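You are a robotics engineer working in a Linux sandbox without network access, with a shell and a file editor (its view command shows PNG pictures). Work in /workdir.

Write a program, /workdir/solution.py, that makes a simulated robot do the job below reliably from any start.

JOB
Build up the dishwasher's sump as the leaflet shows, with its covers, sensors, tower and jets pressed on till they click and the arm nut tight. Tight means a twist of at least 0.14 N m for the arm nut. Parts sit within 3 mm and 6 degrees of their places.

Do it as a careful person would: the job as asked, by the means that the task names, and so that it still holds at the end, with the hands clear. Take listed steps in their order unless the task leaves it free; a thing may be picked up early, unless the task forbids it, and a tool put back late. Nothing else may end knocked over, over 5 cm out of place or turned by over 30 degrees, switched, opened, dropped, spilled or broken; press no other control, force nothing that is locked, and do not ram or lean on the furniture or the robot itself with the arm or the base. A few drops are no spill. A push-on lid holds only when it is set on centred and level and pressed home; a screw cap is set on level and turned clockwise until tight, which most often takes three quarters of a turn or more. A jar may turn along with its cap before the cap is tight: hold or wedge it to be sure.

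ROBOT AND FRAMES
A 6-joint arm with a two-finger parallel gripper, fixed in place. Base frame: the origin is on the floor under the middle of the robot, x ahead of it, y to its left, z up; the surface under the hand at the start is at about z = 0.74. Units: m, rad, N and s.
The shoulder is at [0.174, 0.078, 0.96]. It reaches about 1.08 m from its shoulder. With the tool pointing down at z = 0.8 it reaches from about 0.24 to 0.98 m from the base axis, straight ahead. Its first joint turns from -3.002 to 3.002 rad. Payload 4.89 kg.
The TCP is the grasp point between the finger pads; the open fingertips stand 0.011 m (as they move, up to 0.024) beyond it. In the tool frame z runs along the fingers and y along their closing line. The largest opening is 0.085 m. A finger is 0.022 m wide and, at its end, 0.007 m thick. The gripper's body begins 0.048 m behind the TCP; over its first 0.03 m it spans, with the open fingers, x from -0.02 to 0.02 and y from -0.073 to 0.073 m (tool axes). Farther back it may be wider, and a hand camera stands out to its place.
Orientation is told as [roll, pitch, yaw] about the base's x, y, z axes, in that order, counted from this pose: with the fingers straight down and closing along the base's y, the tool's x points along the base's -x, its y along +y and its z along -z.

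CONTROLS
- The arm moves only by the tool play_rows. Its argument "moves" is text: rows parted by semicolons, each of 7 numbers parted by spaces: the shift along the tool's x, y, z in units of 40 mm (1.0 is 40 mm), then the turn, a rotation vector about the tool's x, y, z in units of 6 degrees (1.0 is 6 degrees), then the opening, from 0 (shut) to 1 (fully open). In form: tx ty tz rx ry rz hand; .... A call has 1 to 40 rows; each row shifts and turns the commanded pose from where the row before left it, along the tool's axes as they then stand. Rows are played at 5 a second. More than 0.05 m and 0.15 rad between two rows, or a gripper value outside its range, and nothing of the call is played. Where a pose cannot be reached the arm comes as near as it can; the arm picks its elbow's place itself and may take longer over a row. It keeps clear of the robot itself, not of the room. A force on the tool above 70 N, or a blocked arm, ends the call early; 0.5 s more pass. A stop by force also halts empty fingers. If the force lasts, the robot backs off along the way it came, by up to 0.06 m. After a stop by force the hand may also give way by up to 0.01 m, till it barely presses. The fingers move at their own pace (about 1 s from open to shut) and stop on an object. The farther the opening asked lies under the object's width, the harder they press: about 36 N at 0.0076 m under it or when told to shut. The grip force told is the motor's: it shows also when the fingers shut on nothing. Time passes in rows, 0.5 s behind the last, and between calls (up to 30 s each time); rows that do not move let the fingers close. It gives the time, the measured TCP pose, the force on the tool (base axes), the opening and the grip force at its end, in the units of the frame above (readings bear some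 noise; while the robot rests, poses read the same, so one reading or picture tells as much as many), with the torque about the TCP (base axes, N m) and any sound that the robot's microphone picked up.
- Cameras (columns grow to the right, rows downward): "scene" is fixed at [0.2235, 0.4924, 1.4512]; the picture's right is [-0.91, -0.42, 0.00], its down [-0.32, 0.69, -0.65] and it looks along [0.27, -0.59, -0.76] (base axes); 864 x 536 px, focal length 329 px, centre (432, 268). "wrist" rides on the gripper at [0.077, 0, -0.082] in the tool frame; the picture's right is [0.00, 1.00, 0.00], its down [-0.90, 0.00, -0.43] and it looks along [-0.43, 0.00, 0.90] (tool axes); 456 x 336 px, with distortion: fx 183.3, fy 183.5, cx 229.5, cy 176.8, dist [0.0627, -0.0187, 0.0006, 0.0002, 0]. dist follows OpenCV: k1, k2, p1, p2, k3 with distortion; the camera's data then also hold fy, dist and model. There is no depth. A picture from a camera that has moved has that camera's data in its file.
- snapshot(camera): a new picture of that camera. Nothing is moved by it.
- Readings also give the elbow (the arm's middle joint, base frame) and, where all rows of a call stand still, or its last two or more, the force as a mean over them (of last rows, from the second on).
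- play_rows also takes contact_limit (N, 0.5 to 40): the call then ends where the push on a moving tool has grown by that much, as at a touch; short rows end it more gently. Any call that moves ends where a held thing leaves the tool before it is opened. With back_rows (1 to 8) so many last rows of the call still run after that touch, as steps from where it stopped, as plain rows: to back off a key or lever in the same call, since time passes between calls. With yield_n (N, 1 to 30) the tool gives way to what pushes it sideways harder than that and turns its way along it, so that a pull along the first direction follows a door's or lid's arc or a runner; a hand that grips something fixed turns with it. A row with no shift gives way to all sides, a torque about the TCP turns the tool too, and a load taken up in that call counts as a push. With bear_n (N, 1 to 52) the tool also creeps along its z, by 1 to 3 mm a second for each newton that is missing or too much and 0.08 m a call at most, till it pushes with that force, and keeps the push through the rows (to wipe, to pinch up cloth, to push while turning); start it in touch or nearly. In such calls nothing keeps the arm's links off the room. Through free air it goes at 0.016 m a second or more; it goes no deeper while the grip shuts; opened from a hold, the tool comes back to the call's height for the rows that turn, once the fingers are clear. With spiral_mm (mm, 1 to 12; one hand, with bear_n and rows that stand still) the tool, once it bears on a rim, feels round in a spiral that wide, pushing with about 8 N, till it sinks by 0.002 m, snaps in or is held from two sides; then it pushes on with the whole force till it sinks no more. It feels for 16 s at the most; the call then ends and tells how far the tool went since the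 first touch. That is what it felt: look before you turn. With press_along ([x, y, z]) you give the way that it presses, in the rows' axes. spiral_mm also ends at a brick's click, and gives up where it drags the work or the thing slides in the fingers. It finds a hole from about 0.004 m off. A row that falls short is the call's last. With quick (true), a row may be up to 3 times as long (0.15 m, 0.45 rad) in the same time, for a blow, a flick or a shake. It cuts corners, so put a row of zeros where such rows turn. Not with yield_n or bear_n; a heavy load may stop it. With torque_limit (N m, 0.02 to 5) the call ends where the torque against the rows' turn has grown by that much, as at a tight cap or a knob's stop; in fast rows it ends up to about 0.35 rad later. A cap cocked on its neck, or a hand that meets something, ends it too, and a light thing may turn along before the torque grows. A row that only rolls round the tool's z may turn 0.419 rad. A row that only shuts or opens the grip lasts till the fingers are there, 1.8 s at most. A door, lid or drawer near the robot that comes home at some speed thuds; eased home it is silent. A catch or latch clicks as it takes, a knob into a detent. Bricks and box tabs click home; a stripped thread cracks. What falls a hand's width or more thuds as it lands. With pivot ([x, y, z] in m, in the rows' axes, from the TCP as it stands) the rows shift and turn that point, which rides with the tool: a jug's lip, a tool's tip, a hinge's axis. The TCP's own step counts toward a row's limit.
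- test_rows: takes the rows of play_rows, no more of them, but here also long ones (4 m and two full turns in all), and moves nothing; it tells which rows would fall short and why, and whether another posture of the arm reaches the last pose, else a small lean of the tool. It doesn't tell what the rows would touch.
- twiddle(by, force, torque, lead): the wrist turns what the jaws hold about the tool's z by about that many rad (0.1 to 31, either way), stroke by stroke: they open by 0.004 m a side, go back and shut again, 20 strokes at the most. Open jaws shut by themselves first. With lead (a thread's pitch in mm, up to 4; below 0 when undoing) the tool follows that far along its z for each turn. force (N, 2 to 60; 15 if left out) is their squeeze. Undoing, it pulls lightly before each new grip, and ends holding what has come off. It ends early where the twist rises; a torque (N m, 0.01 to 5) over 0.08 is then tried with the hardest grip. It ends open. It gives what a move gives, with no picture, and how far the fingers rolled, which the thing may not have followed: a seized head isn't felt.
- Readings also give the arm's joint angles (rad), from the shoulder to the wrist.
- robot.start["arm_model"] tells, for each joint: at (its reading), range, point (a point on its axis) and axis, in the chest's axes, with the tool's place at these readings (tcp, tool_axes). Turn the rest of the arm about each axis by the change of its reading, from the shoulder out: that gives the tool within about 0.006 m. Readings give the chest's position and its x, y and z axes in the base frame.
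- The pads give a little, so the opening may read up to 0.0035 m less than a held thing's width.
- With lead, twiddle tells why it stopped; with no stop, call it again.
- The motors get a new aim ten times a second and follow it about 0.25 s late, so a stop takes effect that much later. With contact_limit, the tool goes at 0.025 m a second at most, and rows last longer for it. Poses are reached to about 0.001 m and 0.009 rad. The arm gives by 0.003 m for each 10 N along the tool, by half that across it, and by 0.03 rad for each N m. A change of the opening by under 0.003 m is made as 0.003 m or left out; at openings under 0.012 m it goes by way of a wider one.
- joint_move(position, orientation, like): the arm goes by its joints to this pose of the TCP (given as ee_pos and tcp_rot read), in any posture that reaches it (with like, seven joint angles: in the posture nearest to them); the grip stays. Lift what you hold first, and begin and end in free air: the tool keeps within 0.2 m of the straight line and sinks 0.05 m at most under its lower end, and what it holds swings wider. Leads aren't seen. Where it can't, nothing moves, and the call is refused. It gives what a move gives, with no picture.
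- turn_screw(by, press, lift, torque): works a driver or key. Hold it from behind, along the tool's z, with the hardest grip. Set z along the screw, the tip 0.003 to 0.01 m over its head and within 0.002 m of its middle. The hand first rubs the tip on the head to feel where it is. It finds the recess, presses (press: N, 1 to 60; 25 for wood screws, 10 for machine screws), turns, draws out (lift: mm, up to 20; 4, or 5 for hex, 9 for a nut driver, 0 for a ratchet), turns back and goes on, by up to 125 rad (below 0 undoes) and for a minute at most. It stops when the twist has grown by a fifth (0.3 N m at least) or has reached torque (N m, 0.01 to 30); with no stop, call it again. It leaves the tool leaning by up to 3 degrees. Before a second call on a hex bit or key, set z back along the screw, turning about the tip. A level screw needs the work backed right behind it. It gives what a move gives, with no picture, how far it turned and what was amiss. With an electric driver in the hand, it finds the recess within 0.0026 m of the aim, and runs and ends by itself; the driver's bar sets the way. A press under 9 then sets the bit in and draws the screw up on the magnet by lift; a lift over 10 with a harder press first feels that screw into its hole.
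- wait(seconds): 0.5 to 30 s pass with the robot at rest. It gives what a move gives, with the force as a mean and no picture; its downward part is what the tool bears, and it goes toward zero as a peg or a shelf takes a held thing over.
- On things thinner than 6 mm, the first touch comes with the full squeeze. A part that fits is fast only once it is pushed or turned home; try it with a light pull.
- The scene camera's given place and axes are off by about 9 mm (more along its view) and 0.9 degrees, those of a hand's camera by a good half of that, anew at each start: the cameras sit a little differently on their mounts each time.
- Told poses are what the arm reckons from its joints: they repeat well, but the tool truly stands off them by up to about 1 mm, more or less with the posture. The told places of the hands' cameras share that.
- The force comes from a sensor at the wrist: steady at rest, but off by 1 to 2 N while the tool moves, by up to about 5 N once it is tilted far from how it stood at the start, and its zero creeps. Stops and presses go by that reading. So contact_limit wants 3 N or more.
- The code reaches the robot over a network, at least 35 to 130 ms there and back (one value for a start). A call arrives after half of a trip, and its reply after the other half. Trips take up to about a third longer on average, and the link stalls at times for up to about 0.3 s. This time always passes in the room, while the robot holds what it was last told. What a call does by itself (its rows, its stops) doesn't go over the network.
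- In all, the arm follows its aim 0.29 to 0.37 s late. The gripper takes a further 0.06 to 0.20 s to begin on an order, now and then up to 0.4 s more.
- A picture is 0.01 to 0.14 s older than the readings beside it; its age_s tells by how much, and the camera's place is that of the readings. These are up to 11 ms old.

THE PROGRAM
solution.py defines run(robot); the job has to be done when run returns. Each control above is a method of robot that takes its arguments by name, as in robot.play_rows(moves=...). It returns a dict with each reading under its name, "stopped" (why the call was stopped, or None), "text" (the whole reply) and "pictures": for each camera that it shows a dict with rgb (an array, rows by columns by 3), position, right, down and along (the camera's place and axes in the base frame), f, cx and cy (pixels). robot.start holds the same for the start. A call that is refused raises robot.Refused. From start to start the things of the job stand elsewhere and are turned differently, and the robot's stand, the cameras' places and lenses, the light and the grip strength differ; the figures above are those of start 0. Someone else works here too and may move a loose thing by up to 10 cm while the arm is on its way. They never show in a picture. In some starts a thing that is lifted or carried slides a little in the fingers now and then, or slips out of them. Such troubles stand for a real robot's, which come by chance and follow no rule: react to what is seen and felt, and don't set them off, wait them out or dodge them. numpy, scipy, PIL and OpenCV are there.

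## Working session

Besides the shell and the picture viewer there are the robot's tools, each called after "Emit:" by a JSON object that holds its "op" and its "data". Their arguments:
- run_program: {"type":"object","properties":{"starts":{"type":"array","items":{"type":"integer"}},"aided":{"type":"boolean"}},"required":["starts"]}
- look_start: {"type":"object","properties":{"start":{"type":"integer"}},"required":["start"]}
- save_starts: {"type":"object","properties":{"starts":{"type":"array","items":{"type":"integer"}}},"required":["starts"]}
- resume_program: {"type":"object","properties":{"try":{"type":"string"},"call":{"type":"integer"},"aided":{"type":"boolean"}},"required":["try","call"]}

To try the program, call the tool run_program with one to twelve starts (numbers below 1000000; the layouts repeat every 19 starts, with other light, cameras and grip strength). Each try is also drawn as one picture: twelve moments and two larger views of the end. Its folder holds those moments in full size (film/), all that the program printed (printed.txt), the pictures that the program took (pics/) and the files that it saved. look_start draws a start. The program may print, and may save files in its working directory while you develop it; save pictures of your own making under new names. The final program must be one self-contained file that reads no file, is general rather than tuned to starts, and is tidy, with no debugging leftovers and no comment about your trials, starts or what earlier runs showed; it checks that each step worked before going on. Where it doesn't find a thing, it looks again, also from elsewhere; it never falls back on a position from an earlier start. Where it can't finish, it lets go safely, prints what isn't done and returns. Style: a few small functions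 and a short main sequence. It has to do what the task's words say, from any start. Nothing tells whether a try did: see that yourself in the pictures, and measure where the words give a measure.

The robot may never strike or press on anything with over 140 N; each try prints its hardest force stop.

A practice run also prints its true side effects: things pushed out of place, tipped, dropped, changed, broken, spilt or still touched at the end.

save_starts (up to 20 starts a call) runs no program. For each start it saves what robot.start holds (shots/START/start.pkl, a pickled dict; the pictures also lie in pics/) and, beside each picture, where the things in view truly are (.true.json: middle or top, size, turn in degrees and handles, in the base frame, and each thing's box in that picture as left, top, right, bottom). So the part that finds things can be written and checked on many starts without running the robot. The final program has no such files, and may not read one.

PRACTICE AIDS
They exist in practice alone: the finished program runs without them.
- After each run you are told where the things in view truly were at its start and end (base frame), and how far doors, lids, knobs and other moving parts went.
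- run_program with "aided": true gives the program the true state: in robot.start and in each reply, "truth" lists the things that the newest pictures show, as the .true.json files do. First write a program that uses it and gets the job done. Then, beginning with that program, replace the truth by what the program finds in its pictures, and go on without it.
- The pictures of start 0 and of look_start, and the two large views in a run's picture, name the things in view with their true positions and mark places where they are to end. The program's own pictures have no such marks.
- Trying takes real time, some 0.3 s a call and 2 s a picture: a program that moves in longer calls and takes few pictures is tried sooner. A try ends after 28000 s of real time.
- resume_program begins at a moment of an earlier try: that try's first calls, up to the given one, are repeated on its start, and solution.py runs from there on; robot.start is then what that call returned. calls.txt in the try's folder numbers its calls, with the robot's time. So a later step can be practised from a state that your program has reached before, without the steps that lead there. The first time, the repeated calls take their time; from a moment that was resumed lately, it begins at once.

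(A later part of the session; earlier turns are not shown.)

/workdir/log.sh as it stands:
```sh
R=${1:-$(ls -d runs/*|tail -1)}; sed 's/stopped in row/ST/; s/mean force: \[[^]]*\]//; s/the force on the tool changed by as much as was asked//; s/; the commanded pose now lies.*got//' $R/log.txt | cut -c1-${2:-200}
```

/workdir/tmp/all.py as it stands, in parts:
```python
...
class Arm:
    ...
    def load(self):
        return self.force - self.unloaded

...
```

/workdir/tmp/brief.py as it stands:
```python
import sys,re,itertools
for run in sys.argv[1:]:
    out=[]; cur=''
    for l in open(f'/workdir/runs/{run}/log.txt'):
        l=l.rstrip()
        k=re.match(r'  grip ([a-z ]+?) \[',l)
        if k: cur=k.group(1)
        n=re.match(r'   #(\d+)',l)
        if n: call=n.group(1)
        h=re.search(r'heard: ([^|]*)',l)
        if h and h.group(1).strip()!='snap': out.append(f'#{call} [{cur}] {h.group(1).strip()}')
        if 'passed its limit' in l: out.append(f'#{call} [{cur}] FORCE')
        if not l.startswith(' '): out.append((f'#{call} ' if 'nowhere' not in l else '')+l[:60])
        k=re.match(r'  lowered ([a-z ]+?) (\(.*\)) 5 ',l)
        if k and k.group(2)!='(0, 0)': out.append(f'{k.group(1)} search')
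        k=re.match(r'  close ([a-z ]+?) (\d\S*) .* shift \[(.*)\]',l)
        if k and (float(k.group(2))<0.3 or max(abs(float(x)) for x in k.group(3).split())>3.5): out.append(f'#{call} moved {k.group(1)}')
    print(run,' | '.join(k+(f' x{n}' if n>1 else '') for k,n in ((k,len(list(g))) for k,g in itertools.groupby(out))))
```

Emit:
{"op": "run_program", "data": {"starts": [57,58,59,60,61,62,63,64,65,67,69,70], "aided": true}}

```text
start 57: the program ran to its end; ended at 727 s after 399 calls; force stops 0; side effects: none; picture: runs/025_start57/film.png
truly, at the start (base frame, m): dishwasher sump middle [0.648, 0.182, 0.767], turned -87.0 degrees; check valve middle [0.612, -0.233, 0.757], turned 26.0 degrees; drain rotor middle [0.73, -0.028, 0.758], turned -90.0 degrees; flood float middle [0.664, -0.013, 0.754], turned 49.0 degrees; diverter gear middle [0.824, -0.283, 0.744], turned 13.0 degrees; diverter disc middle [0.818, -0.145, 0.751], turned -90.0 degrees; fine filter middle [0.671, 0.481, 0.768], turned -109.0 degrees; flat screen middle [0.805, 0.44, 0.758], turned -90.0 degrees; coarse filter middle [0.685, 0.398, 0.766], turned -90.0 degrees; arm bearing middle [0.59, 0.519, 0.747], turned 93.0 degrees; short spray arm middle [0.71, 0.568, 0.755], turned 0.0 degrees; valve cap middle [0.767, -0.32, 0.75], turned -39.0 degrees; drain cover middle [0.727, -0.111, 0.754], turned 169.0 degrees; float stop middle [0.668, -0.299, 0.747], turned 151.0 degrees; soil sensor middle [0.708, -0.231, 0.757], turned -3.0 degrees; heat probe middle [0.72, -0.19, 0.751], turned 80.0 degrees
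truly, at the end (base frame, m): dishwasher sump middle [0.648, 0.182, 0.767], turned -87.0 degrees; flood float middle [0.719, 0.149, 0.77], turned 52.0 degrees; fine filter middle [0.644, 0.257, 0.785], turned -106.0 degrees; flat screen middle [0.646, 0.225, 0.802], turned -87.0 degrees; coarse filter middle [0.644, 0.257, 0.805], turned -87.0 degrees; short spray arm middle [0.647, 0.183, 0.845], turned 160.0 degrees; valve cap middle [0.682, 0.084, 0.782], turned -36.0 degrees; drain cover middle [0.604, 0.092, 0.783], turned 171.0 degrees; float stop middle [0.719, 0.15, 0.792], turned 153.0 degrees; soil sensor middle [0.576, 0.174, 0.775], turned 0.0 degrees; heat probe middle [0.573, 0.239, 0.777], turned 134.0 degrees; spray tower middle [0.648, 0.182, 0.816], turned 151.0 degrees; arm nut middle [0.648, 0.182, 0.858], turned 177.0 degrees; end jet middle [0.606, -0.074, 0.75], turned -115.0 degrees; end jet middle [0.59, -0.115, 0.75], turned -90.0 degrees; sump leaflet middle [0.984, 0.138, 0.873], turned -92.0 degrees
sim 727 wall 3653 : a move ended early: stopped in row 3: the held thing left the tool; the commanded pose is now the measured one
Stopped: the step tighten did not work out. Not fitted: first end jet, second end jet.

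start 58: the program ran to its end; ended at 789 s after 415 calls; force stops 0; side effects: none; picture: runs/025_start58/film.png
truly, at the start (base frame, m): dishwasher sump middle [0.742, 0.284, 0.767], turned -85.0 degrees; check valve middle [0.78, -0.035, 0.757], turned -139.0 degrees; drain rotor middle [0.816, 0.085, 0.758], turned 19.0 degrees; flood float middle [0.755, 0.065, 0.754], turned -90.0 degrees; diverter gear middle [0.918, -0.117, 0.748], turned -90.0 degrees; diverter disc middle [0.918, -0.045, 0.751], turned -90.0 degrees; fine filter middle [0.785, 0.585, 0.768], turned -90.0 degrees; flat screen middle [0.905, 0.54, 0.758], turned -90.0 degrees; coarse filter middle [0.785, 0.498, 0.766], turned -90.0 degrees; arm bearing middle [0.718, 0.597, 0.747], turned 76.0 degrees; short spray arm middle [0.81, 0.668, 0.755], turned 0.0 degrees; valve cap middle [0.91, -0.205, 0.75], turned 49.0 degrees; drain cover middle [0.83, 0.005, 0.754], turned -90.0 degrees; float stop middle [0.854, -0.205, 0.747], turned -148.0 degrees; soil sensor middle [0.726, -0.054, 0.757], turned -134.0 degrees; heat probe middle [0.793, -0.072, 0.751], turned -91.0 degrees
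truly, at the end (base frame, m): dishwasher sump middle [0.742, 0.284, 0.767], turned -85.0 degrees; flood float middle [0.815, 0.254, 0.77], turned -85.0 degrees; fine filter middle [0.736, 0.36, 0.785], turned -100.0 degrees; flat screen middle [0.739, 0.327, 0.802], turned -86.0 degrees; coarse filter middle [0.736, 0.361, 0.805], turned -85.0 degrees; short spray arm middle [0.741, 0.284, 0.845], turned 96.0 degrees; valve cap middle [0.78, 0.187, 0.782], turned 54.0 degrees; drain cover middle [0.702, 0.192, 0.783], turned -85.0 degrees; float stop middle [0.815, 0.254, 0.792], turned -143.0 degrees; soil sensor middle [0.671, 0.273, 0.775], turned -145.0 degrees; heat probe middle [0.665, 0.338, 0.776], turned -84.0 degrees; spray tower middle [0.742, 0.284, 0.816], turned -140.0 degrees; arm nut middle [0.742, 0.284, 0.858], turned -43.0 degrees; end jet middle [0.754, 0.163, 0.855], turned -84.0 degrees; end jet middle [0.729, 0.406, 0.855], turned -84.0 degrees; blue valve tray middle [0.81, -0.02, 0.747], turned -90.0 degrees
sim 789 wall 3444 X pinch [682. 391. 108. -66.   0.  90.] True False 26.4 [-0.2  0.1 -0.7] 107.8
The sump is built up.

start 59: the program ran to its end; ended at 691 s after 357 calls; force stops 0; side effects: none; picture: runs/025_start59/film.png
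truly, at the start (base frame, m): dishwasher sump middle [0.656, 0.188, 0.767], turned -95.0 degrees; check valve middle [0.613, -0.173, 0.757], turned -75.0 degrees; drain rotor middle [0.73, -0.028, 0.758], turned -90.0 degrees; flood float middle [0.655, -0.035, 0.754], turned -90.0 degrees; diverter gear middle [0.818, -0.217, 0.748], turned -90.0 degrees; diverter disc middle [0.818, -0.145, 0.751], turned -90.0 degrees; fine filter middle [0.681, 0.488, 0.768], turned -89.0 degrees; flat screen middle [0.802, 0.445, 0.758], turned -89.0 degrees; coarse filter middle [0.708, 0.391, 0.766], turned -112.0 degrees; arm bearing middle [0.604, 0.368, 0.747], turned -105.0 degrees; short spray arm middle [0.705, 0.572, 0.755], turned 1.0 degrees; valve cap middle [0.683, -0.204, 0.754], turned -106.0 degrees; drain cover middle [0.73, -0.095, 0.754], turned -90.0 degrees; float stop middle [0.732, -0.312, 0.747], turned 168.0 degrees; soil sensor middle [0.722, -0.146, 0.757], turned 89.0 degrees; heat probe middle [0.618, -0.296, 0.747], turned -110.0 degrees
truly, at the end (base frame, m): dishwasher sump middle [0.656, 0.188, 0.767], turned -95.0 degrees; flood float middle [0.723, 0.145, 0.77], turned -95.0 degrees; fine filter middle [0.663, 0.264, 0.785], turned -96.0 degrees; flat screen middle [0.659, 0.23, 0.801], turned -97.0 degrees; coarse filter middle [0.663, 0.263, 0.805], turned -96.0 degrees; short spray arm middle [0.655, 0.188, 0.845], turned 85.0 degrees; valve cap middle [0.676, 0.085, 0.782], turned -112.0 degrees; drain cover middle [0.6, 0.105, 0.783], turned -96.0 degrees; float stop middle [0.722, 0.145, 0.792], turned 162.0 degrees; soil sensor middle [0.584, 0.189, 0.775], turned 84.0 degrees; heat probe middle [0.59, 0.254, 0.776], turned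 -109.0 degrees; spray tower middle [0.655, 0.188, 0.816], turned -96.0 degrees; arm nut middle [0.655, 0.188, 0.858], turned -45.0 degrees; end jet middle [0.612, -0.062, 0.75], turned -130.0 degrees; end jet middle [0.59, -0.115, 0.75], turned -90.0 degrees; sump leaflet middle [0.982, 0.215, 0.873], turned -89.0 degrees
sim 691 wall 3459 Stopped: the nut does not come tight. Not fitted: first end jet, second end jet.

start 60: the program ran to its end; ended at 2104 s after 560 calls; force stops 0; side effects: none; picture: runs/025_start60/film.png
truly, at the start (base frame, m): dishwasher sump middle [0.697, 0.241, 0.767], turned -86.0 degrees; check valve middle [0.685, -0.259, 0.753], turned 163.0 degrees; drain rotor middle [0.78, 0.022, 0.758], turned -90.0 degrees; flood float middle [0.704, -0.03, 0.754], turned 58.0 degrees; diverter gear middle [0.868, -0.167, 0.748], turned -90.0 degrees; diverter disc middle [0.868, -0.095, 0.751], turned -90.0 degrees; fine filter middle [0.735, 0.535, 0.768], turned -90.0 degrees; flat screen middle [0.855, 0.49, 0.758], turned -90.0 degrees; coarse filter middle [0.745, 0.463, 0.766], turned 91.0 degrees; arm bearing middle [0.658, 0.547, 0.747], turned 106.0 degrees; short spray arm middle [0.76, 0.618, 0.755], turned 0.0 degrees; valve cap middle [0.813, -0.287, 0.75], turned -33.0 degrees; drain cover middle [0.78, -0.045, 0.754], turned -90.0 degrees; float stop middle [0.726, -0.102, 0.751], turned -32.0 degrees; soil sensor middle [0.749, -0.242, 0.753], turned -18.0 degrees; heat probe middle [0.69, -0.085, 0.751], turned 169.0 degrees
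truly, at the end (base frame, m): dishwasher sump middle [0.697, 0.241, 0.767], turned -86.0 degrees; flood float middle [0.77, 0.21, 0.77], turned 61.0 degrees; diverter gear middle [0.868, -0.167, 0.748], turned -90.0 degrees; diverter disc middle [0.868, -0.095, 0.751], turned -90.0 degrees; fine filter middle [0.735, 0.535, 0.769], turned -90.0 degrees; flat screen middle [0.855, 0.49, 0.758], turned -90.0 degrees; coarse filter middle [0.745, 0.463, 0.766], turned 91.0 degrees; arm bearing middle [0.658, 0.547, 0.747], turned 106.0 degrees; short spray arm middle [0.76, 0.618, 0.755], turned 0.0 degrees; valve cap middle [0.813, -0.287, 0.75], turned -33.0 degrees; drain cover middle [0.656, 0.15, 0.783], turned -86.0 degrees; float stop middle [0.77, 0.21, 0.792], turned -25.0 degrees; soil sensor middle [0.749, -0.242, 0.753], turned -18.0 degrees; heat probe middle [0.69, -0.083, 0.751], turned 91.0 degrees; spray tower middle [0.865, 0.002, 0.788], turned -90.0 degrees; arm nut middle [0.734, 0.143, 0.794], turned -117.0 degrees
sim 2104 wall 7035 ed. Not fitted: valve cap, heat probe, soil sensor, diverter gear, diverter disc, spray tower, fine filter, flat screen, coarse filter, arm bearing, spray arm, arm nut, first end jet, second end jet.

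start 61: the program ran to its end; ended at 801 s after 430 calls; force stops 0; side effects: none; picture: runs/025_start61/film.png
truly, at the start (base frame, m): dishwasher sump middle [0.628, 0.384, 0.767], turned -93.0 degrees; check valve middle [0.629, 0.069, 0.757], turned -119.0 degrees; drain rotor middle [0.73, 0.172, 0.758], turned -90.0 degrees; flood float middle [0.603, 0.165, 0.754], turned 102.0 degrees; diverter gear middle [0.818, -0.017, 0.748], turned -90.0 degrees; diverter disc middle [0.818, 0.055, 0.751], turned -90.0 degrees; fine filter middle [0.685, 0.685, 0.768], turned -90.0 degrees; flat screen middle [0.805, 0.64, 0.758], turned -90.0 degrees; coarse filter middle [0.685, 0.598, 0.766], turned -90.0 degrees; arm bearing middle [0.628, 0.566, 0.747], turned 9.0 degrees; short spray arm middle [0.71, 0.768, 0.755], turned 0.0 degrees; valve cap middle [0.701, -0.103, 0.75], turned -30.0 degrees; drain cover middle [0.73, 0.105, 0.754], turned -90.0 degrees; float stop middle [0.62, -0.008, 0.751], turned -177.0 degrees; soil sensor middle [0.698, -0.002, 0.757], turned -53.0 degrees; heat probe middle [0.621, -0.081, 0.747], turned -46.0 degrees
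truly, at the end (base frame, m): dishwasher sump middle [0.628, 0.384, 0.767], turned -93.0 degrees; flood float middle [0.697, 0.345, 0.77], turned 108.0 degrees; fine filter middle [0.632, 0.46, 0.785], turned -93.0 degrees; flat screen middle [0.631, 0.427, 0.802], turned -93.0 degrees; coarse filter middle [0.632, 0.461, 0.805], turned -93.0 degrees; short spray arm middle [0.628, 0.384, 0.845], turned 88.0 degrees; valve cap middle [0.654, 0.283, 0.782], turned -33.0 degrees; drain cover middle [0.576, 0.298, 0.783], turned -93.0 degrees; float stop middle [0.697, 0.345, 0.792], turned -179.0 degrees; soil sensor middle [0.556, 0.382, 0.775], turned -55.0 degrees; heat probe middle [0.559, 0.447, 0.776], turned -63.0 degrees; spray tower middle [0.628, 0.384, 0.816], turned -155.0 degrees; arm nut middle [0.628, 0.384, 0.858], turned 47.0 degrees; end jet middle [0.632, 0.506, 0.855], turned -140.0 degrees; end jet middle [0.624, 0.263, 0.855], turned -91.0 degrees; blue valve tray middle [0.71, 0.08, 0.747], turned -90.0 degrees
sim 801 wall 3767 X pinch [585. 499. 108. -74.   0.  90.] True False 26.4 [0.1 0.2 0. ] 108.6
The sump is built up.

start 62: the program ran to its end; ended at 747 s after 388 calls; force stops 0; side effects: none; picture: runs/025_start62/film.png
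truly, at the start (base frame, m): dishwasher sump middle [0.668, 0.274, 0.767], turned -86.0 degrees; check valve middle [0.653, -0.173, 0.753], turned 13.0 degrees; drain rotor middle [0.73, 0.072, 0.758], turned -90.0 degrees; flood float middle [0.655, 0.065, 0.754], turned -90.0 degrees; diverter gear middle [0.771, -0.201, 0.744], turned 170.0 degrees; diverter disc middle [0.818, -0.045, 0.751], turned -90.0 degrees; fine filter middle [0.685, 0.585, 0.768], turned -90.0 degrees; flat screen middle [0.805, 0.54, 0.758], turned -90.0 degrees; coarse filter middle [0.685, 0.498, 0.766], turned -90.0 degrees; arm bearing middle [0.592, 0.6, 0.747], turned -90.0 degrees; short spray arm middle [0.71, 0.668, 0.755], turned 0.0 degrees; valve cap middle [0.717, -0.202, 0.75], turned 85.0 degrees; drain cover middle [0.73, -0.03, 0.754], turned 9.0 degrees; float stop middle [0.709, -0.133, 0.751], turned -56.0 degrees; soil sensor middle [0.608, -0.162, 0.753], turned -22.0 degrees; heat probe middle [0.639, -0.23, 0.747], turned -42.0 degrees
truly, at the end (base frame, m): dishwasher sump middle [0.668, 0.274, 0.767], turned -86.0 degrees; flood float middle [0.741, 0.242, 0.77], turned -86.0 degrees; fine filter middle [0.662, 0.349, 0.785], turned -86.0 degrees; flat screen middle [0.666, 0.317, 0.802], turned -86.0 degrees; coarse filter middle [0.662, 0.349, 0.805], turned -86.0 degrees; short spray arm middle [0.667, 0.274, 0.845], turned -86.0 degrees; valve cap middle [0.705, 0.176, 0.782], turned 89.0 degrees; drain cover middle [0.626, 0.183, 0.783], turned 12.0 degrees; float stop middle [0.74, 0.242, 0.792], turned -69.0 degrees; soil sensor middle [0.596, 0.264, 0.775], turned -18.0 degrees; heat probe middle [0.592, 0.328, 0.776], turned -52.0 degrees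; spray tower middle [0.668, 0.274, 0.816], turned -104.0 degrees; arm nut middle [0.668, 0.274, 0.858], turned -40.0 degrees; end jet middle [0.676, 0.152, 0.855], turned 167.0 degrees; end jet middle [0.659, 0.396, 0.855], turned -86.0 degrees; blue valve tray middle [0.71, -0.02, 0.747], turned -90.0 degrees
sim 747 wall 3255 X pinch [610. 381. 108. 114.   0. -90.] True False 26.7 [0.1 0.2 0.1] 107.8
The sump is built up.

start 63: the program ran to its end; ended at 761 s after 392 calls; force stops 0; side effects: none; picture: runs/025_start63/film.png
truly, at the start (base frame, m): dishwasher sump middle [0.668, 0.279, 0.767], turned 12.0 degrees; check valve middle [0.78, -0.06, 0.757], turned -90.0 degrees; drain rotor middle [0.78, 0.072, 0.758], turned -90.0 degrees; flood float middle [0.654, 0.052, 0.754], turned 175.0 degrees; diverter gear middle [0.868, -0.117, 0.748], turned -90.0 degrees; diverter disc middle [0.868, -0.045, 0.751], turned -90.0 degrees; fine filter middle [0.735, 0.585, 0.768], turned -90.0 degrees; flat screen middle [0.855, 0.54, 0.758], turned -90.0 degrees; coarse filter middle [0.735, 0.498, 0.766], turned -90.0 degrees; arm bearing middle [0.626, 0.589, 0.747], turned -46.0 degrees; short spray arm middle [0.76, 0.668, 0.755], turned 0.0 degrees; valve cap middle [0.753, -0.114, 0.754], turned -40.0 degrees; drain cover middle [0.78, 0.005, 0.754], turned -90.0 degrees; float stop middle [0.67, -0.046, 0.751], turned 81.0 degrees; soil sensor middle [0.689, -0.109, 0.757], turned 54.0 degrees; heat probe middle [0.815, -0.241, 0.747], turned -146.0 degrees
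truly, at the end (base frame, m): dishwasher sump middle [0.668, 0.279, 0.767], turned 12.0 degrees; flood float middle [0.689, 0.355, 0.77], turned 172.0 degrees; fine filter middle [0.594, 0.263, 0.785], turned -93.0 degrees; flat screen middle [0.626, 0.271, 0.802], turned 11.0 degrees; coarse filter middle [0.593, 0.263, 0.805], turned 12.0 degrees; short spray arm middle [0.668, 0.28, 0.845], turned 11.0 degrees; valve cap middle [0.76, 0.329, 0.782], turned -43.0 degrees; drain cover middle [0.764, 0.25, 0.783], turned -93.0 degrees; float stop middle [0.689, 0.355, 0.792], turned 76.0 degrees; soil sensor middle [0.688, 0.21, 0.775], turned 51.0 degrees; heat probe middle [0.624, 0.196, 0.776], turned -135.0 degrees; spray tower middle [0.668, 0.279, 0.816], turned -138.0 degrees; arm nut middle [0.668, 0.279, 0.858], turned -139.0 degrees; end jet middle [0.548, 0.256, 0.855], turned 127.0 degrees; end jet middle [0.788, 0.303, 0.855], turned -94.0 degrees; sump leaflet middle [1.032, 0.356, 0.873], turned -92.0 degrees
sim 761 wall 3495 X pinch [579. 366. 108. -59.   0.  90.] True False 26.8 [0.  0.1 0.2] 108.2
The sump is built up.

start 64: the program ran to its end; ended at 880 s after 453 calls; force stops 0; side effects: none; picture: runs/025_start64/film.png
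truly, at the start (base frame, m): dishwasher sump middle [0.655, 0.197, 0.767], turned 168.0 degrees; check valve middle [0.857, -0.307, 0.753], turned 171.0 degrees; drain rotor middle [0.78, -0.028, 0.758], turned -90.0 degrees; flood float middle [0.705, -0.035, 0.754], turned -90.0 degrees; diverter gear middle [0.868, -0.217, 0.748], turned -90.0 degrees; diverter disc middle [0.868, -0.145, 0.751], turned -90.0 degrees; fine filter middle [0.766, 0.491, 0.768], turned -91.0 degrees; flat screen middle [0.855, 0.44, 0.758], turned -90.0 degrees; coarse filter middle [0.735, 0.398, 0.766], turned -90.0 degrees; arm bearing middle [0.642, 0.5, 0.747], turned -90.0 degrees; short spray arm middle [0.76, 0.568, 0.755], turned 0.0 degrees; valve cap middle [0.669, -0.284, 0.75], turned 29.0 degrees; drain cover middle [0.78, -0.095, 0.754], turned -90.0 degrees; float stop middle [0.718, -0.202, 0.751], turned 109.0 degrees; soil sensor middle [0.665, -0.169, 0.757], turned 54.0 degrees; heat probe middle [0.726, -0.15, 0.751], turned 28.0 degrees
truly, at the end (base frame, m): dishwasher sump middle [0.655, 0.197, 0.767], turned 168.0 degrees; flood float middle [0.606, 0.136, 0.77], turned -87.0 degrees; flat screen middle [0.698, 0.188, 0.802], turned 169.0 degrees; coarse filter middle [0.729, 0.182, 0.805], turned 168.0 degrees; short spray arm middle [0.656, 0.196, 0.845], turned -12.0 degrees; valve cap middle [0.551, 0.188, 0.783], turned 31.0 degrees; drain cover middle [0.579, 0.262, 0.783], turned -87.0 degrees; float stop middle [0.606, 0.136, 0.792], turned 112.0 degrees; soil sensor middle [0.665, 0.269, 0.775], turned 57.0 degrees; heat probe middle [0.729, 0.255, 0.776], turned -10.0 degrees; spray tower middle [0.655, 0.197, 0.816], turned -102.0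 degrees; arm nut middle [0.655, 0.197, 0.858], turned 121.0 degrees; end jet middle [0.536, 0.221, 0.855], turned 101.0 degrees; end jet middle [0.775, 0.171, 0.855], turned -101.0 degrees; blue filter tray middle [0.76, 0.48, 0.746], turned -90.0 degrees; blue valve tray middle [0.76, -0.12, 0.747], turned -90.0 degrees
sim 880 wall 3723 X pinch [762. 125. 108.   9.   0.  90.] True False 26.4 [ 0.1  0.1 -0.3] 108.2
The sump is built up.

start 65: the program ran to its end; ended at 784 s after 422 calls; force stops 0; side effects: none; picture: runs/025_start65/film.png
truly, at the start (base frame, m): dishwasher sump middle [0.682, 0.179, 0.767], turned -94.0 degrees; check valve middle [0.82, -0.295, 0.753], turned -81.0 degrees; drain rotor middle [0.772, -0.013, 0.758], turned -31.0 degrees; flood float middle [0.705, -0.035, 0.754], turned -90.0 degrees; diverter gear middle [0.868, -0.217, 0.748], turned -90.0 degrees; diverter disc middle [0.868, -0.145, 0.751], turned -90.0 degrees; fine filter middle [0.735, 0.485, 0.768], turned -90.0 degrees; flat screen middle [0.855, 0.44, 0.758], turned -90.0 degrees; coarse filter middle [0.762, 0.388, 0.766], turned 80.0 degrees; arm bearing middle [0.66, 0.472, 0.747], turned -62.0 degrees; short spray arm middle [0.76, 0.568, 0.755], turned 0.0 degrees; valve cap middle [0.695, -0.277, 0.75], turned 78.0 degrees; drain cover middle [0.78, -0.095, 0.754], turned -90.0 degrees; float stop middle [0.86, -0.327, 0.747], turned -21.0 degrees; soil sensor middle [0.74, -0.148, 0.757], turned 72.0 degrees; heat probe middle [0.706, -0.338, 0.747], turned -137.0 degrees
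truly, at the end (base frame, m): dishwasher sump middle [0.682, 0.179, 0.767], turned -94.0 degrees; flood float middle [0.75, 0.138, 0.77], turned -95.0 degrees; fine filter middle [0.688, 0.255, 0.785], turned -94.0 degrees; flat screen middle [0.685, 0.222, 0.801], turned -95.0 degrees; coarse filter middle [0.688, 0.256, 0.805], turned 86.0 degrees; short spray arm middle [0.681, 0.18, 0.845], turned 87.0 degrees; valve cap middle [0.705, 0.077, 0.782], turned 88.0 degrees; drain cover middle [0.628, 0.095, 0.783], turned -95.0 degrees; float stop middle [0.749, 0.138, 0.792], turned -26.0 degrees; soil sensor middle [0.61, 0.18, 0.775], turned 67.0 degrees; heat probe middle [0.615, 0.244, 0.776], turned -139.0 degrees; spray tower middle [0.682, 0.179, 0.816], turned -95.0 degrees; arm nut middle [0.682, 0.179, 0.858], turned 79.0 degrees; end jet middle [0.674, 0.058, 0.855], turned -93.0 degrees; blue valve tray middle [0.76, -0.12, 0.747], turned -90.0 degrees; sump leaflet middle [1.035, 0.169, 0.873], turned -87.0 degrees
sim 784 wall 3706 X pinch [640. 294. 108. 106.   0. -90.] True False 26.4 [-0.1 -0.1  0.2] 108.3
The sump is built up.

start 67: the program ran to its end; ended at 776 s after 407 calls; force stops 0; side effects: none; picture: runs/025_start67/film.png
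truly, at the start (base frame, m): dishwasher sump middle [0.67, 0.33, 0.767], turned -90.0 degrees; check valve middle [0.705, -0.18, 0.753], turned 5.0 degrees; drain rotor middle [0.73, 0.122, 0.758], turned -90.0 degrees; flood float middle [0.624, 0.091, 0.754], turned 114.0 degrees; diverter gear middle [0.818, -0.067, 0.748], turned -90.0 degrees; diverter disc middle [0.818, 0.005, 0.751], turned -90.0 degrees; fine filter middle [0.672, 0.636, 0.768], turned -123.0 degrees; flat screen middle [0.805, 0.59, 0.758], turned -90.0 degrees; coarse filter middle [0.685, 0.548, 0.766], turned -90.0 degrees; arm bearing middle [0.592, 0.65, 0.747], turned -90.0 degrees; short spray arm middle [0.71, 0.718, 0.755], turned 0.0 degrees; valve cap middle [0.628, -0.19, 0.75], turned -137.0 degrees; drain cover middle [0.713, 0.039, 0.754], turned 131.0 degrees; float stop middle [0.735, -0.089, 0.751], turned -109.0 degrees; soil sensor middle [0.78, -0.168, 0.753], turned 57.0 degrees; heat probe middle [0.63, -0.125, 0.747], turned 41.0 degrees
truly, at the end (base frame, m): dishwasher sump middle [0.67, 0.33, 0.767], turned -90.0 degrees; flood float middle [0.741, 0.294, 0.77], turned 113.0 degrees; fine filter middle [0.671, 0.407, 0.785], turned -123.0 degrees; flat screen middle [0.671, 0.374, 0.802], turned -91.0 degrees; coarse filter middle [0.671, 0.407, 0.805], turned -90.0 degrees; short spray arm middle [0.669, 0.331, 0.845], turned 91.0 degrees; valve cap middle [0.7, 0.23, 0.782], turned -136.0 degrees; drain cover middle [0.622, 0.242, 0.783], turned 132.0 degrees; float stop middle [0.74, 0.294, 0.792], turned -110.0 degrees; soil sensor middle [0.598, 0.325, 0.775], turned 57.0 degrees; heat probe middle [0.598, 0.39, 0.776], turned 43.0 degrees; spray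 tower middle [0.67, 0.33, 0.816], turned -119.0 degrees; arm nut middle [0.67, 0.33, 0.858], turned -156.0 degrees; end jet middle [0.671, 0.209, 0.855], turned -89.0 degrees; blue valve tray middle [0.71, 0.029, 0.747], turned -90.0 degrees; sump leaflet middle [0.992, 0.348, 0.873], turned -89.0 degrees
sim 776 wall 3433 X pinch [619. 441. 108. -70.   0.  90.] True False 26.9 [ 0.5  0.2 -1.3] 107.6
The sump is built up.

start 69: the program ran to its end; ended at 847 s after 450 calls; force stops 0; side effects: none; picture: runs/025_start69/film.png
truly, at the start (base frame, m): dishwasher sump middle [0.66, 0.327, 0.767], turned -87.0 degrees; check valve middle [0.608, -0.181, 0.753], turned -131.0 degrees; drain rotor middle [0.715, 0.13, 0.758], turned 97.0 degrees; flood float middle [0.655, 0.115, 0.754], turned -90.0 degrees; diverter gear middle [0.818, -0.067, 0.748], turned -90.0 degrees; diverter disc middle [0.818, 0.005, 0.751], turned -90.0 degrees; fine filter middle [0.685, 0.635, 0.768], turned -90.0 degrees; flat screen middle [0.805, 0.59, 0.758], turned -90.0 degrees; coarse filter middle [0.685, 0.548, 0.766], turned -90.0 degrees; arm bearing middle [0.605, 0.545, 0.747], turned -68.0 degrees; short spray arm middle [0.71, 0.718, 0.755], turned 0.0 degrees; valve cap middle [0.685, -0.192, 0.75], turned -96.0 degrees; drain cover middle [0.721, 0.057, 0.754], turned 145.0 degrees; float stop middle [0.711, -0.012, 0.751], turned 107.0 degrees; soil sensor middle [0.799, -0.159, 0.753], turned -77.0 degrees; heat probe middle [0.743, -0.138, 0.747], turned -93.0 degrees
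truly, at the end (base frame, m): dishwasher sump middle [0.66, 0.327, 0.767], turned -87.0 degrees; flood float middle [0.731, 0.295, 0.77], turned -87.0 degrees; flat screen middle [0.658, 0.37, 0.801], turned -88.0 degrees; coarse filter middle [0.656, 0.403, 0.805], turned -86.0 degrees; short spray arm middle [0.659, 0.328, 0.845], turned 93.0 degrees; valve cap middle [0.695, 0.229, 0.783], turned -93.0 degrees; drain cover middle [0.616, 0.237, 0.783], turned 148.0 degrees; float stop middle [0.731, 0.295, 0.792], turned 110.0 degrees; soil sensor middle [0.588, 0.318, 0.775], turned -74.0 degrees; heat probe middle [0.585, 0.383, 0.776], turned -90.0 degrees; spray tower middle [0.66, 0.328, 0.816], turned -87.0 degrees; arm nut middle [0.66, 0.328, 0.858], turned -7.0 degrees; end jet middle [0.652, 0.45, 0.855], turned -165.0 degrees; end jet middle [0.666, 0.206, 0.855], turned -87.0 degrees; blue valve tray middle [0.71, 0.03, 0.747], turned -90.0 degrees; sump leaflet middle [0.989, 0.357, 0.873], turned -91.0 degrees
sim 847 wall 3840 X pinch [605. 436. 108. 112.   0. -90.] True False 26.7 [-0.1 -0.1 -0.3] 107.7
The sump is built up.

start 70: the program ran to its end; ended at 803 s after 453 calls; force stops 0; side effects: none; picture: runs/025_start70/film.png
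truly, at the start (base frame, m): dishwasher sump middle [0.648, 0.277, 0.767], turned -90.0 degrees; check valve middle [0.682, -0.049, 0.757], turned -171.0 degrees; drain rotor middle [0.73, 0.072, 0.758], turned -90.0 degrees; flood float middle [0.672, 0.051, 0.754], turned 92.0 degrees; diverter gear middle [0.818, -0.117, 0.748], turned -90.0 degrees; diverter disc middle [0.818, -0.045, 0.751], turned -90.0 degrees; fine filter middle [0.709, 0.584, 0.768], turned -106.0 degrees; flat screen middle [0.805, 0.54, 0.758], turned -90.0 degrees; coarse filter middle [0.685, 0.498, 0.766], turned -90.0 degrees; arm bearing middle [0.612, 0.473, 0.747], turned -43.0 degrees; short spray arm middle [0.71, 0.668, 0.755], turned 0.0 degrees; valve cap middle [0.637, -0.231, 0.75], turned 148.0 degrees; drain cover middle [0.73, 0.005, 0.754], turned -90.0 degrees; float stop middle [0.732, -0.083, 0.751], turned 159.0 degrees; soil sensor middle [0.79, -0.188, 0.753], turned -111.0 degrees; heat probe middle [0.846, -0.211, 0.747], turned 44.0 degrees
truly, at the end (base frame, m): dishwasher sump middle [0.648, 0.277, 0.767], turned -90.0 degrees; flood float middle [0.718, 0.24, 0.77], turned 92.0 degrees; fine filter middle [0.648, 0.353, 0.785], turned -106.0 degrees; flat screen middle [0.649, 0.32, 0.802], turned -90.0 degrees; coarse filter middle [0.648, 0.353, 0.805], turned -90.0 degrees; short spray arm middle [0.649, 0.276, 0.845], turned -98.0 degrees; valve cap middle [0.678, 0.177, 0.782], turned 144.0 degrees; drain cover middle [0.6, 0.189, 0.783], turned -91.0 degrees; float stop middle [0.718, 0.24, 0.792], turned 157.0 degrees; soil sensor middle [0.576, 0.272, 0.775], turned -111.0 degrees; heat probe middle [0.576, 0.337, 0.776], turned 16.0 degrees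; spray tower middle [0.648, 0.277, 0.816], turned 68.0 degrees; arm nut middle [0.648, 0.277, 0.858], turned 106.0 degrees; end jet middle [0.621, 0.098, 0.75], turned -153.0 degrees; end jet middle [0.59, -0.015, 0.75], turned -90.0 degrees; sump leaflet middle [0.979, 0.335, 0.873], turned -91.0 degrees
sim 803 wall 4426 : a move ended early: stopped in row 3: the held thing left the tool; the commanded pose is now the measured one
Stopped: the step tighten did not work out. Not fitted: first end jet, second end jet.
```

```bash
cd /workdir; python tmp/brief.py $(ls runs | grep ^025) | sed 's/#[0-9]* X pinch[^|]*| //g' | cut -c1-700; for r in 57 59 70 58 61 62 63 64 65 67 69; do echo == $r $(grep -h "X spin\|X tight" runs/025_start$r/log.txt | sed 's/  X spin \([0-9.]*\) .*\] \(\S*\) \(\S*\) .*/\1(\3)/; s/  X tight//' | tr '\n' ' ' | tr -s ' '); done
```

```text
025_start57 #330 tighten: a move ended early: stopped in row 3: the held thin | #363 tighten: a move ended early: stopped in row 3: the held thin | #394 tighten: a move ended early: stopped in row 3: the held thin | #396 Stopped: the step tighten did not work out. Not fitted: firs
025_start58 #412 The sump is built up.
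025_start59 #253 [arm nut] pop | #354 Stopped: the nut does not come tight. Not fitted: first end 
025_start60 valve cap search x8 | #130 valve cap: it does not go down into its place | #138 moved valve cap | valve cap search x8 | #179 valve cap: it does not go down into its place | valve cap search x8 | #228 valve cap: it does not go down into its place | #236 moved valve cap | #240 moved valve cap | #244 moved valve cap | #252 moved valve cap | #273 valve cap: it does not sit right | #279 moved valve cap | #283 moved valve cap | #287 moved valve cap | #291 moved valve cap | #295 moved valve cap | #299 moved valve cap | #299 valve cap: it does not stay where it was seen | #305 moved valve cap | #309 moved valve cap | #313 moved valve cap | #321 moved valve cap | #325 moved valve cap | #3
025_start61 #24 moved flood float | #427 The sump is built up.
025_start62 #385 The sump is built up.
025_start63 #389 The sump is built up.
025_start64 #371 first end jet: the sump does not stay where it was seen | #450 The sump is built up.
025_start65 #264 [arm nut] pop | #320 tighten: a move ended early: stopped in row 3: the held thin | #419 The sump is built up.
025_start67 #404 The sump is built up.
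025_start69 #177 diverter disc: it does not sit right | #194 diverter disc: it does not sit right | flat screen search | #273 [coarse filter] pop | #447 The sump is built up.
025_start70 #328 tighten: a move ended early: stopped in row 3: the held thin | #389 tighten: a move ended early: stopped in row 3: the held thin | #448 tighten: a move ended early: stopped in row 3: the held thin | #450 Stopped: the step tighten did not work out. Not fitted: firs
== 57 119.7(6) 118.3(6) 116.8(6) 115.3(6) 113.8(6) 112.4(6) 111.5(6) 111.6(9) [0. 0.14 0.14 0.17 0.14 0.16 0.17 0.17 0.17 0.17 0.16 0.21 0.17 0.2 111.2(12) 111.6(9) [0. 0.15 0.16 0.15 0.18 0.18 0.18 0.18 0.18 0.19 0.15 0.14 0.18 0.17 111.5(12) 111.7(9) [0. 0.14 0.18 0.16 0.18 0.09 0.19 0.19 0.16 0.13 0.2 0.17 0.17 0.23] 111.3(12)
== 59 117.1(6) 115.7(6) 114.4(6) 113.0(6) 111.4(6) 110.2(6) 110.0(6) 110.0(6) 110.0(6) 110.0(6) 110.0(6) 110.0(6) 110.0(6) 110.0(6) 110.0(6) 110.0(6) 110.0(6) 110.0(6)
== 70 118.2(6) 117.1(6) 115.7(6) 114.1(6) 112.9(6) 111.6(6) 110.3(6) 110.3(9) [0. 0.17 0.17 0.16 0.17 0.18 0.18 0.18 0.2 0.18 0.19 0.18 0.18 0.22] 110.0(12) 110.1(9) [0. 0.16 0.15 0.14 0.03 0.19 0.17 0.17 0.16 0.15 0.16 0.16 0.18 0.17 110.0(9) 110.1(12) [0. 0.19 0.18 0.19 0.2 0.17 0.2 0. 0.17 0.18 0.17 0.18 0.2 0.2 110.0(15) 110.3(9) [0. 0.19 0.15 0.18 0.17 0.17 0.16 0.19 0.17 0.18 0.15 0.16 0.13 0.16 110.0(12) [0. 0.17 0.19 0.17 0.15 0.19 0.18 0.18 0.17 0.19 0.2 0.17 0.21 0.18 110.0(15)
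== 58 118.4(6) 116.8(6) 115.5(6) 113.7(6) 112.6(6) 111.0(6) 110.4(9) [0. 0.16 0.14 0.15 0.14 0.16 0.15 0.16 0.16 0.17 0.17 0.07 0.16 0.18 110.0(9)
== 61 119.3(6) 117.9(6) 116.2(6) 115.0(6) 113.6(6) 112.1(6) 111.3(6) 111.3(9) [0. 0.13 0.18 0.17 0.16 0.18 0.16 0.18 0.19 0.17 0.16 0.16 0.19 0.13 111.1(12) [0. 0.18 0.19 0.21 0.18 0.17 0.16 0.2 0.26] 111.0(15)
== 62 118.4(6) 117.2(6) 115.5(6) 114.2(6) 113.0(6) 111.6(6) 110.4(6) 110.6(9) [0. 0.18 0.19 0.16 0.2 0.19 0.18 0.21 0.23] 110.3(12)
== 63 118.4(6) 117.2(6) 115.5(6) 114.3(6) 112.6(6) 111.3(6) 110.6(6) 110.4(9) [0. 0.15 0.13 0.14 0.12 0.17 0.15 0.14 0.17 0.18 0.18 0.21 0.16 0.21 110.1(12)
== 64 119.4(6) 118.0(6) 116.5(6) 115.1(6) 113.6(6) 112.2(6) 111.3(6) 111.4(9) [0. 0.19 0.17 0.15 0.2 0.16 0.17 0.22] 110.9(12)
== 65 118.8(6) 117.3(6) 116.1(6) 114.3(6) 112.8(6) 111.7(6) 110.8(6) 110.9(9) [0. 0.08 0.28] 110.9(12) 111.0(9) [0. 0.24] 110.6(12)
== 67 118.7(6) 117.6(6) 115.8(6) 114.6(6) 113.0(6) 111.6(6) 110.7(6) 110.7(9) [0. 0.16 0.16 0.17 0.16 0.19 0.19 0.17 0.19 0.18 0.18 0.33] 110.5(12)
== 69 119.0(6) 117.7(6) 116.3(6) 114.7(6) 113.3(6) 112.2(6) 110.8(6) 110.9(9) [0. 0.23] 110.7(12)
```

```bash
cd /workdir && cat > tmp/yaws.py <<'EOF'
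import pickle,sys
for run in sys.argv[1:]:
    rec=pickle.load(open(f'/workdir/runs/{run}/rec.pkl','rb'))
    out=[];last=None
    for i,(n,kw,r) in enumerate(rec):
        if n=='snapshot' and 'truth' in r:
            d={t['name']:t for t in r['truth']}
            if 'spray tower' in d and d['spray tower']['centre'][2]>0.81:
                cur=tuple((d[k]['yaw'] if k in d else None) for k in ('spray tower','arm nut','short spray arm'))
                if cur[0]!=(last or [None])[0] or (cur[1] is not None and cur[1]!=last[1]): out.append((i,cur))
                last=cur
    print(run,out)
EOF
python tmp/yaws.py $(ls runs | grep '^02[15]' | grep -v 44); ./log.sh runs/025_start57 150 | sed -n '/#306 /,/#331 /p'
```

```text
021_start39 [(180, (-100.0, None, 0.0))]
021_start41 [(200, (-86.0, None, 0.0))]
021_start42 [(185, (-92.0, None, 0.0)), (195, (-93.0, None, 0.0)), (340, (-97.0, None, 85.0))]
021_start45 []
021_start47 []
021_start49 []
021_start52 [(172, (-99.0, None, 0.0)), (260, (-101.0, None, 79.0))]
021_start53 []
021_start54 []
021_start55 [(175, (-85.0, None, 0.0)), (329, (-92.0, None, -92.0))]
021_start56 []
025_start57 [(178, (-87.0, None, 0.0))]
025_start58 []
025_start59 [(183, (-96.0, None, 1.0))]
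025_start60 []
025_start61 []
025_start62 []
025_start63 []
025_start64 [(205, (-87.0, None, 0.0)), (351, (-102.0, None, -26.0))]
025_start65 []
025_start67 [(168, (-90.0, None, 0.0)), (325, (-119.0, None, 64.0))]
025_start69 []
025_start70 [(206, (-90.0, None, 0.0))]
   #306 t584 w2422 play n15  p(647.2 182.2 153.3) y164 l0 F[0.2, 0.5, 0.0] T0.010 g11.6/0 
   #307 t585 w2425 play n2  p(647.2 181.9 151.2) y165 l0 F[0.3, 0.3, 0.1] T0.020 g11.6/0 
   #308 t586 w2434 play n3  p(647.3 181.9 150.8) y165 l0 F[0.0, 0.2, 2.6] T0.020 g11.6/0 
   #309 t588 w2446 play n3  p(647.3 181.9 150.8) y165 l0 F[-0.3, 0.0, 5.2] T0.020 g11.6/0 
   #310 t589 w2459 play n3  p(647.2 182.1 150.8) y165 l0 F[-2.3, 0.1, 13.5] T0.020 g11.6/1 
   #311 t591 w2471 play n3  p(647.0 182.0 150.6) y165 l1 F[-1.0, 1.2, 24.3] T0.020 g12.0/0 
   #312 t592 w2483 play n3  p(647.0 181.9 150.5) y165 l1 F[-3.0, 0.5, 33.1] T0.020 g12.0/1 
   #313 t593 w2496 play n3  p(647.1 182.3 150.4) y160 l1 F[-3.0, 1.1, 45.4] T0.160 g12.3/2 
   #314 t595 w2510 play n3  p(647.1 182.4 150.3) y155 l1 F[-3.1, 0.2, 45.4] T0.160 g12.3/3 
   #315 t596 w2524 play n3  p(647.0 182.2 150.3) y151 l0 F[-2.9, -0.6, 46.1] T0.190 g12.3/3 
   #316 t598 w2538 play n3  p(646.9 181.8 150.4) y145 l1 F[-1.3, -1.1, 45.4] T0.160 g12.3/2 
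   #317 t599 w2552 play n3  p(646.7 181.6 150.4) y140 l1 F[-1.1, -0.6, 45.6] T0.180 g12.3/3 
   #318 t600 w2565 play n3  p(646.5 181.4 150.3) y136 l1 F[-1.2, -1.0, 48.3] T0.190 g12.3/3 
   #319 t602 w2579 play n3  p(646.0 181.4 150.1) y130 l0 F[-1.4, -1.0, 45.5] T0.190 g12.3/3 
   #320 t603 w2594 play n3  p(645.6 181.3 150.1) y125 l1 F[-1.6, -1.0, 45.8] T0.190 g12.7/3 
   #321 t604 w2611 play n3  p(645.4 181.1 150.1) y121 l0 F[-1.1, 1.1, 45.3] T0.190 g12.7/4 
   #322 t606 w2629 play n3  p(645.4 181.3 150.1) y115 l0 F[-1.3, -1.1, 45.1] T0.180 g12.7/3 
   #323 t607 w2648 play n3  p(645.2 181.4 150.0) y111 l0 F[-1.8, 1.0, 47.5] T0.230 g12.7/4 
   #324 t609 w2665 play n3  p(645.0 181.5 150.0) y105 l0 F[-1.2, 1.1, 45.2] T0.190 g12.7/3 
   #325 t610 w2682 play n3  p(644.9 181.8 150.0) y100 l0 F[-1.0, 1.6, 45.4] T0.220 g12.7/3 
   #326 t611 w2700 play n3  p(644.7 182.0 149.9) y96 l0 F[-1.0, 1.6, 45.0] T0.180 g12.7/4 
   #327 t613 w2724 play n3  p(644.9 182.3 150.1) y90 l0 F[-1.1, 1.8, 47.8] T0.150 g10.4/3 
  X tight [0.   0.14 0.14 0.17 0.14 0.16 0.17 0.17 0.17 0.17 0.16 0.21 0.17 0.2
 0.16 0.13]
   #328 t615 w2739 play n3  p(645.0 182.4 150.3) y90 l0 F[3.9, -0.1, 24.0] T0.130 g10.0/2 
   #329 t616 w2754 play n3  p(644.7 182.2 150.6) y90 l0 F[3.0, 1.8, 7.4] T-0.010 g9.6/0 
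  X spin 111.2 [2.7 1.5 7.3] -0.03 12 False
   #330 t617 w2764 play n3  p(644.6 182.7 160.0) y90 l0 F[0.4, 0.5, -0.4] T-0.010 g12.7/1 ST 3: the held thing left the tool; the commanded pose is no
tighten: a move ended early: ST 3: the held thing left the tool; the commanded pose is now the measured one
   #331 t618 w2766 play n1  p(644.4 182.6 160.2) y90 l0 F[0.4, 0.3, -0.1] T0.000 g18.5/0 
```

```bash
cd /workdir && grep -h "X grip twist" runs/0[12]*/log.txt | head -20; for r in 39 41 42 45 47 52 53 54 55 56; do echo == $r; n=$(grep -n "X tight" runs/021_start$r/log.txt | tail -1 | cut -d: -f1); ./log.sh runs/021_start$r 130 | sed -n "$((n-4)),$((n))p" | cut -c20-; done
```

```text
X grip twist [0.09, 0.03, 0.08, 0.11, 0.08, 0.07, 0.1, 0.12] False
X grip twist [0.22, 0.23, 0.22, 0.19, 0.21, 0.19, 0.18, 0.21] False
X grip twist [0.14, 0.16, 0.06, 0.12, 0.14, 0.13, 0.12, 0.13] False
X grip twist [0.07, 0.07, 0.13, 0.11, 0.06, 0.07, 0.0, 0.1] False
X grip twist [0.15, 0.03, 0.13, 0.13, 0.1, 0.12, 0.08, 0.11] False
X grip twist [0.03, 0.03, 0.04, 0.02, 0.04, 0.0, 0.03, 0.03] False
== 39
play n3  p(744.3 284.2 150.2) y-47 l-0 F[0.7, 1.0, 10.5] T-0.040 g11.7/0 
play n3  p(744.3 284.2 150.0) y-46 l-0 F[-0.9, 0.4, 20.0] T-0.030 g11.7/0 
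play n3  p(744.4 284.0 150.0) y-46 l-0 F[-2.9, 0.6, 30.0] T-0.040 g11.7/0 
play n2 {'bear_n': 46} p(744.5 283.5 149.8) y-52 l-0 F[-2.7, 0.0, 44.0] T0.370 g12.5/2 

== 41
play n3  p(698.2 241.7 149.5) y-32 l-1 F[-3.1, -0.1, 11.9] T0.000 g10.1/4 
play n3  p(698.3 241.6 149.4) y-32 l-1 F[-2.3, -1.4, 21.3] T0.000 g10.1/3 
play n3  p(698.3 241.5 149.3) y-32 l-1 F[-4.8, -1.8, 32.0] T-0.010 g10.1/3 
play n2 {'bear_n': 46} p(698.5 241.1 149.2) y-37 l-1 F[-3.6, -3.0, 43.5] T0.350 g9.6/1 

== 42
play n3  p(628.7 384.1 149.8) y-63 l0 F[-2.3, 0.2, 18.4] T-0.050 g11.5/0 
play n3  p(628.6 384.1 149.7) y-63 l0 F[-4.3, -0.6, 28.8] T-0.050 g12.0/2 
play n2 {'bear_n': 46} p(629.1 384.0 149.6) y-68 l0 F[-4.8, -0.5, 44.4] T0.160 g12.0/2 
play n2 {'bear_n': 46} p(629.1 383.6 149.5) y-74 l0 F[-4.3, -2.5, 46.2] T0.200 g12.3/3 
2]
== 45
play n3  p(656.4 196.7 149.2) y-29 l-0 F[-2.8, -0.5, 11.2] T-0.010 g11.2/0 
play n3  p(656.3 196.6 149.0) y-29 l-1 F[-2.7, 1.0, 21.7] T-0.010 g11.2/0 
play n3  p(656.3 197.0 148.9) y-29 l-1 F[-3.8, -1.1, 32.2] T-0.010 g11.6/1 
play n2 {'bear_n': 46} p(656.6 196.7 148.8) y-35 l-1 F[-2.6, -0.9, 44.7] T0.370 g12.0/3 

== 47
play n3  p(745.6 180.9 149.6) y-30 l-0 F[-3.1, -0.7, 12.6] T0.010 g10.5/0 
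play n3  p(745.5 180.8 149.4) y-30 l-0 F[-3.5, 1.1, 20.3] T0.010 g10.5/0 
play n3  p(745.4 180.7 149.2) y-30 l-1 F[-2.9, 0.0, 29.8] T0.020 g10.9/0 
play n2 {'bear_n': 46} p(745.9 180.8 149.1) y-35 l-1 F[-5.7, -0.9, 43.9] T0.300 g11.3/2 

== 52
play n3  p(639.8 229.2 149.4) y-73 l0 F[-2.4, -1.0, 12.8] T0.010 g11.9/0 
play n3  p(639.9 229.1 149.2) y-73 l0 F[-3.5, 1.5, 23.6] T0.020 g11.9/1 
play n3  p(639.8 229.1 149.1) y-73 l0 F[-3.5, -0.2, 34.0] T0.000 g12.2/2 
play n2 {'bear_n': 46} p(640.6 228.7 149.2) y-78 l0 F[-5.3, -0.9, 44.4] T0.310 g12.2/2 

== 53
play n3  p(671.2 290.0 149.8) y-87 l0 F[-2.3, -1.3, 10.1] T-0.020 g11.9/0 
play n3  p(671.1 289.9 149.6) y-87 l0 F[-2.6, 1.9, 20.3] T-0.030 g11.9/0 
play n3  p(671.1 290.1 149.5) y-87 l0 F[-3.6, -1.0, 30.7] T-0.030 g11.9/2 
play n2 {'bear_n': 46} p(671.6 289.4 149.5) y-93 l1 F[-4.3, -1.2, 44.1] T0.270 g12.2/2 

== 54
play n3  p(717.6 335.9 148.8) y-80 l0 F[0.7, -0.3, 11.4] T0.000 g12.1/0 
play n3  p(717.6 335.8 148.7) y-80 l0 F[-1.1, 1.4, 19.0] T-0.010 g12.1/0 
play n3  p(717.6 335.8 148.6) y-80 l0 F[-3.0, 1.2, 28.3] T-0.010 g12.1/1 
play n2 {'bear_n': 46} p(718.7 335.6 148.3) y-85 l0 F[-4.6, -3.0, 43.9] T0.300 g12.4/2 

== 55
play n3  p(635.0 285.4 148.6) y-71 l0 F[-1.9, -0.2, 33.5] T-0.010 g12.0/1 
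play n2 {'bear_n': 46} p(635.3 285.0 148.6) y-77 l0 F[-4.4, -1.3, 44.6] T0.180 g12.5/2 
play n2 {'bear_n': 46} p(635.0 284.7 148.5) y-82 l0 F[-5.1, -2.8, 44.2] T0.190 g12.5/3 
play n2 {'bear_n': 46} p(635.9 284.8 148.5) y-89 l-0 F[-4.3, -3.8, 44.7] T0.220 g12.5/3 
9 0.22]
== 56
play n3  p(699.9 334.4 149.3) y-66 l-0 F[-2.4, -0.3, 30.0] T0.000 g12.0/1 
play n2 {'bear_n': 46} p(700.3 334.3 149.2) y-72 l0 F[-4.5, -1.3, 44.6] T0.220 g12.4/3 
play n2 {'bear_n': 46} p(700.5 333.8 149.3) y-78 l0 F[-4.0, -2.1, 46.3] T0.200 g12.4/3 
play n2 {'bear_n': 46} p(700.5 333.7 149.2) y-84 l-0 F[-4.0, -2.8, 44.6] T0.290 g12.8/3 
9 0.28]
```

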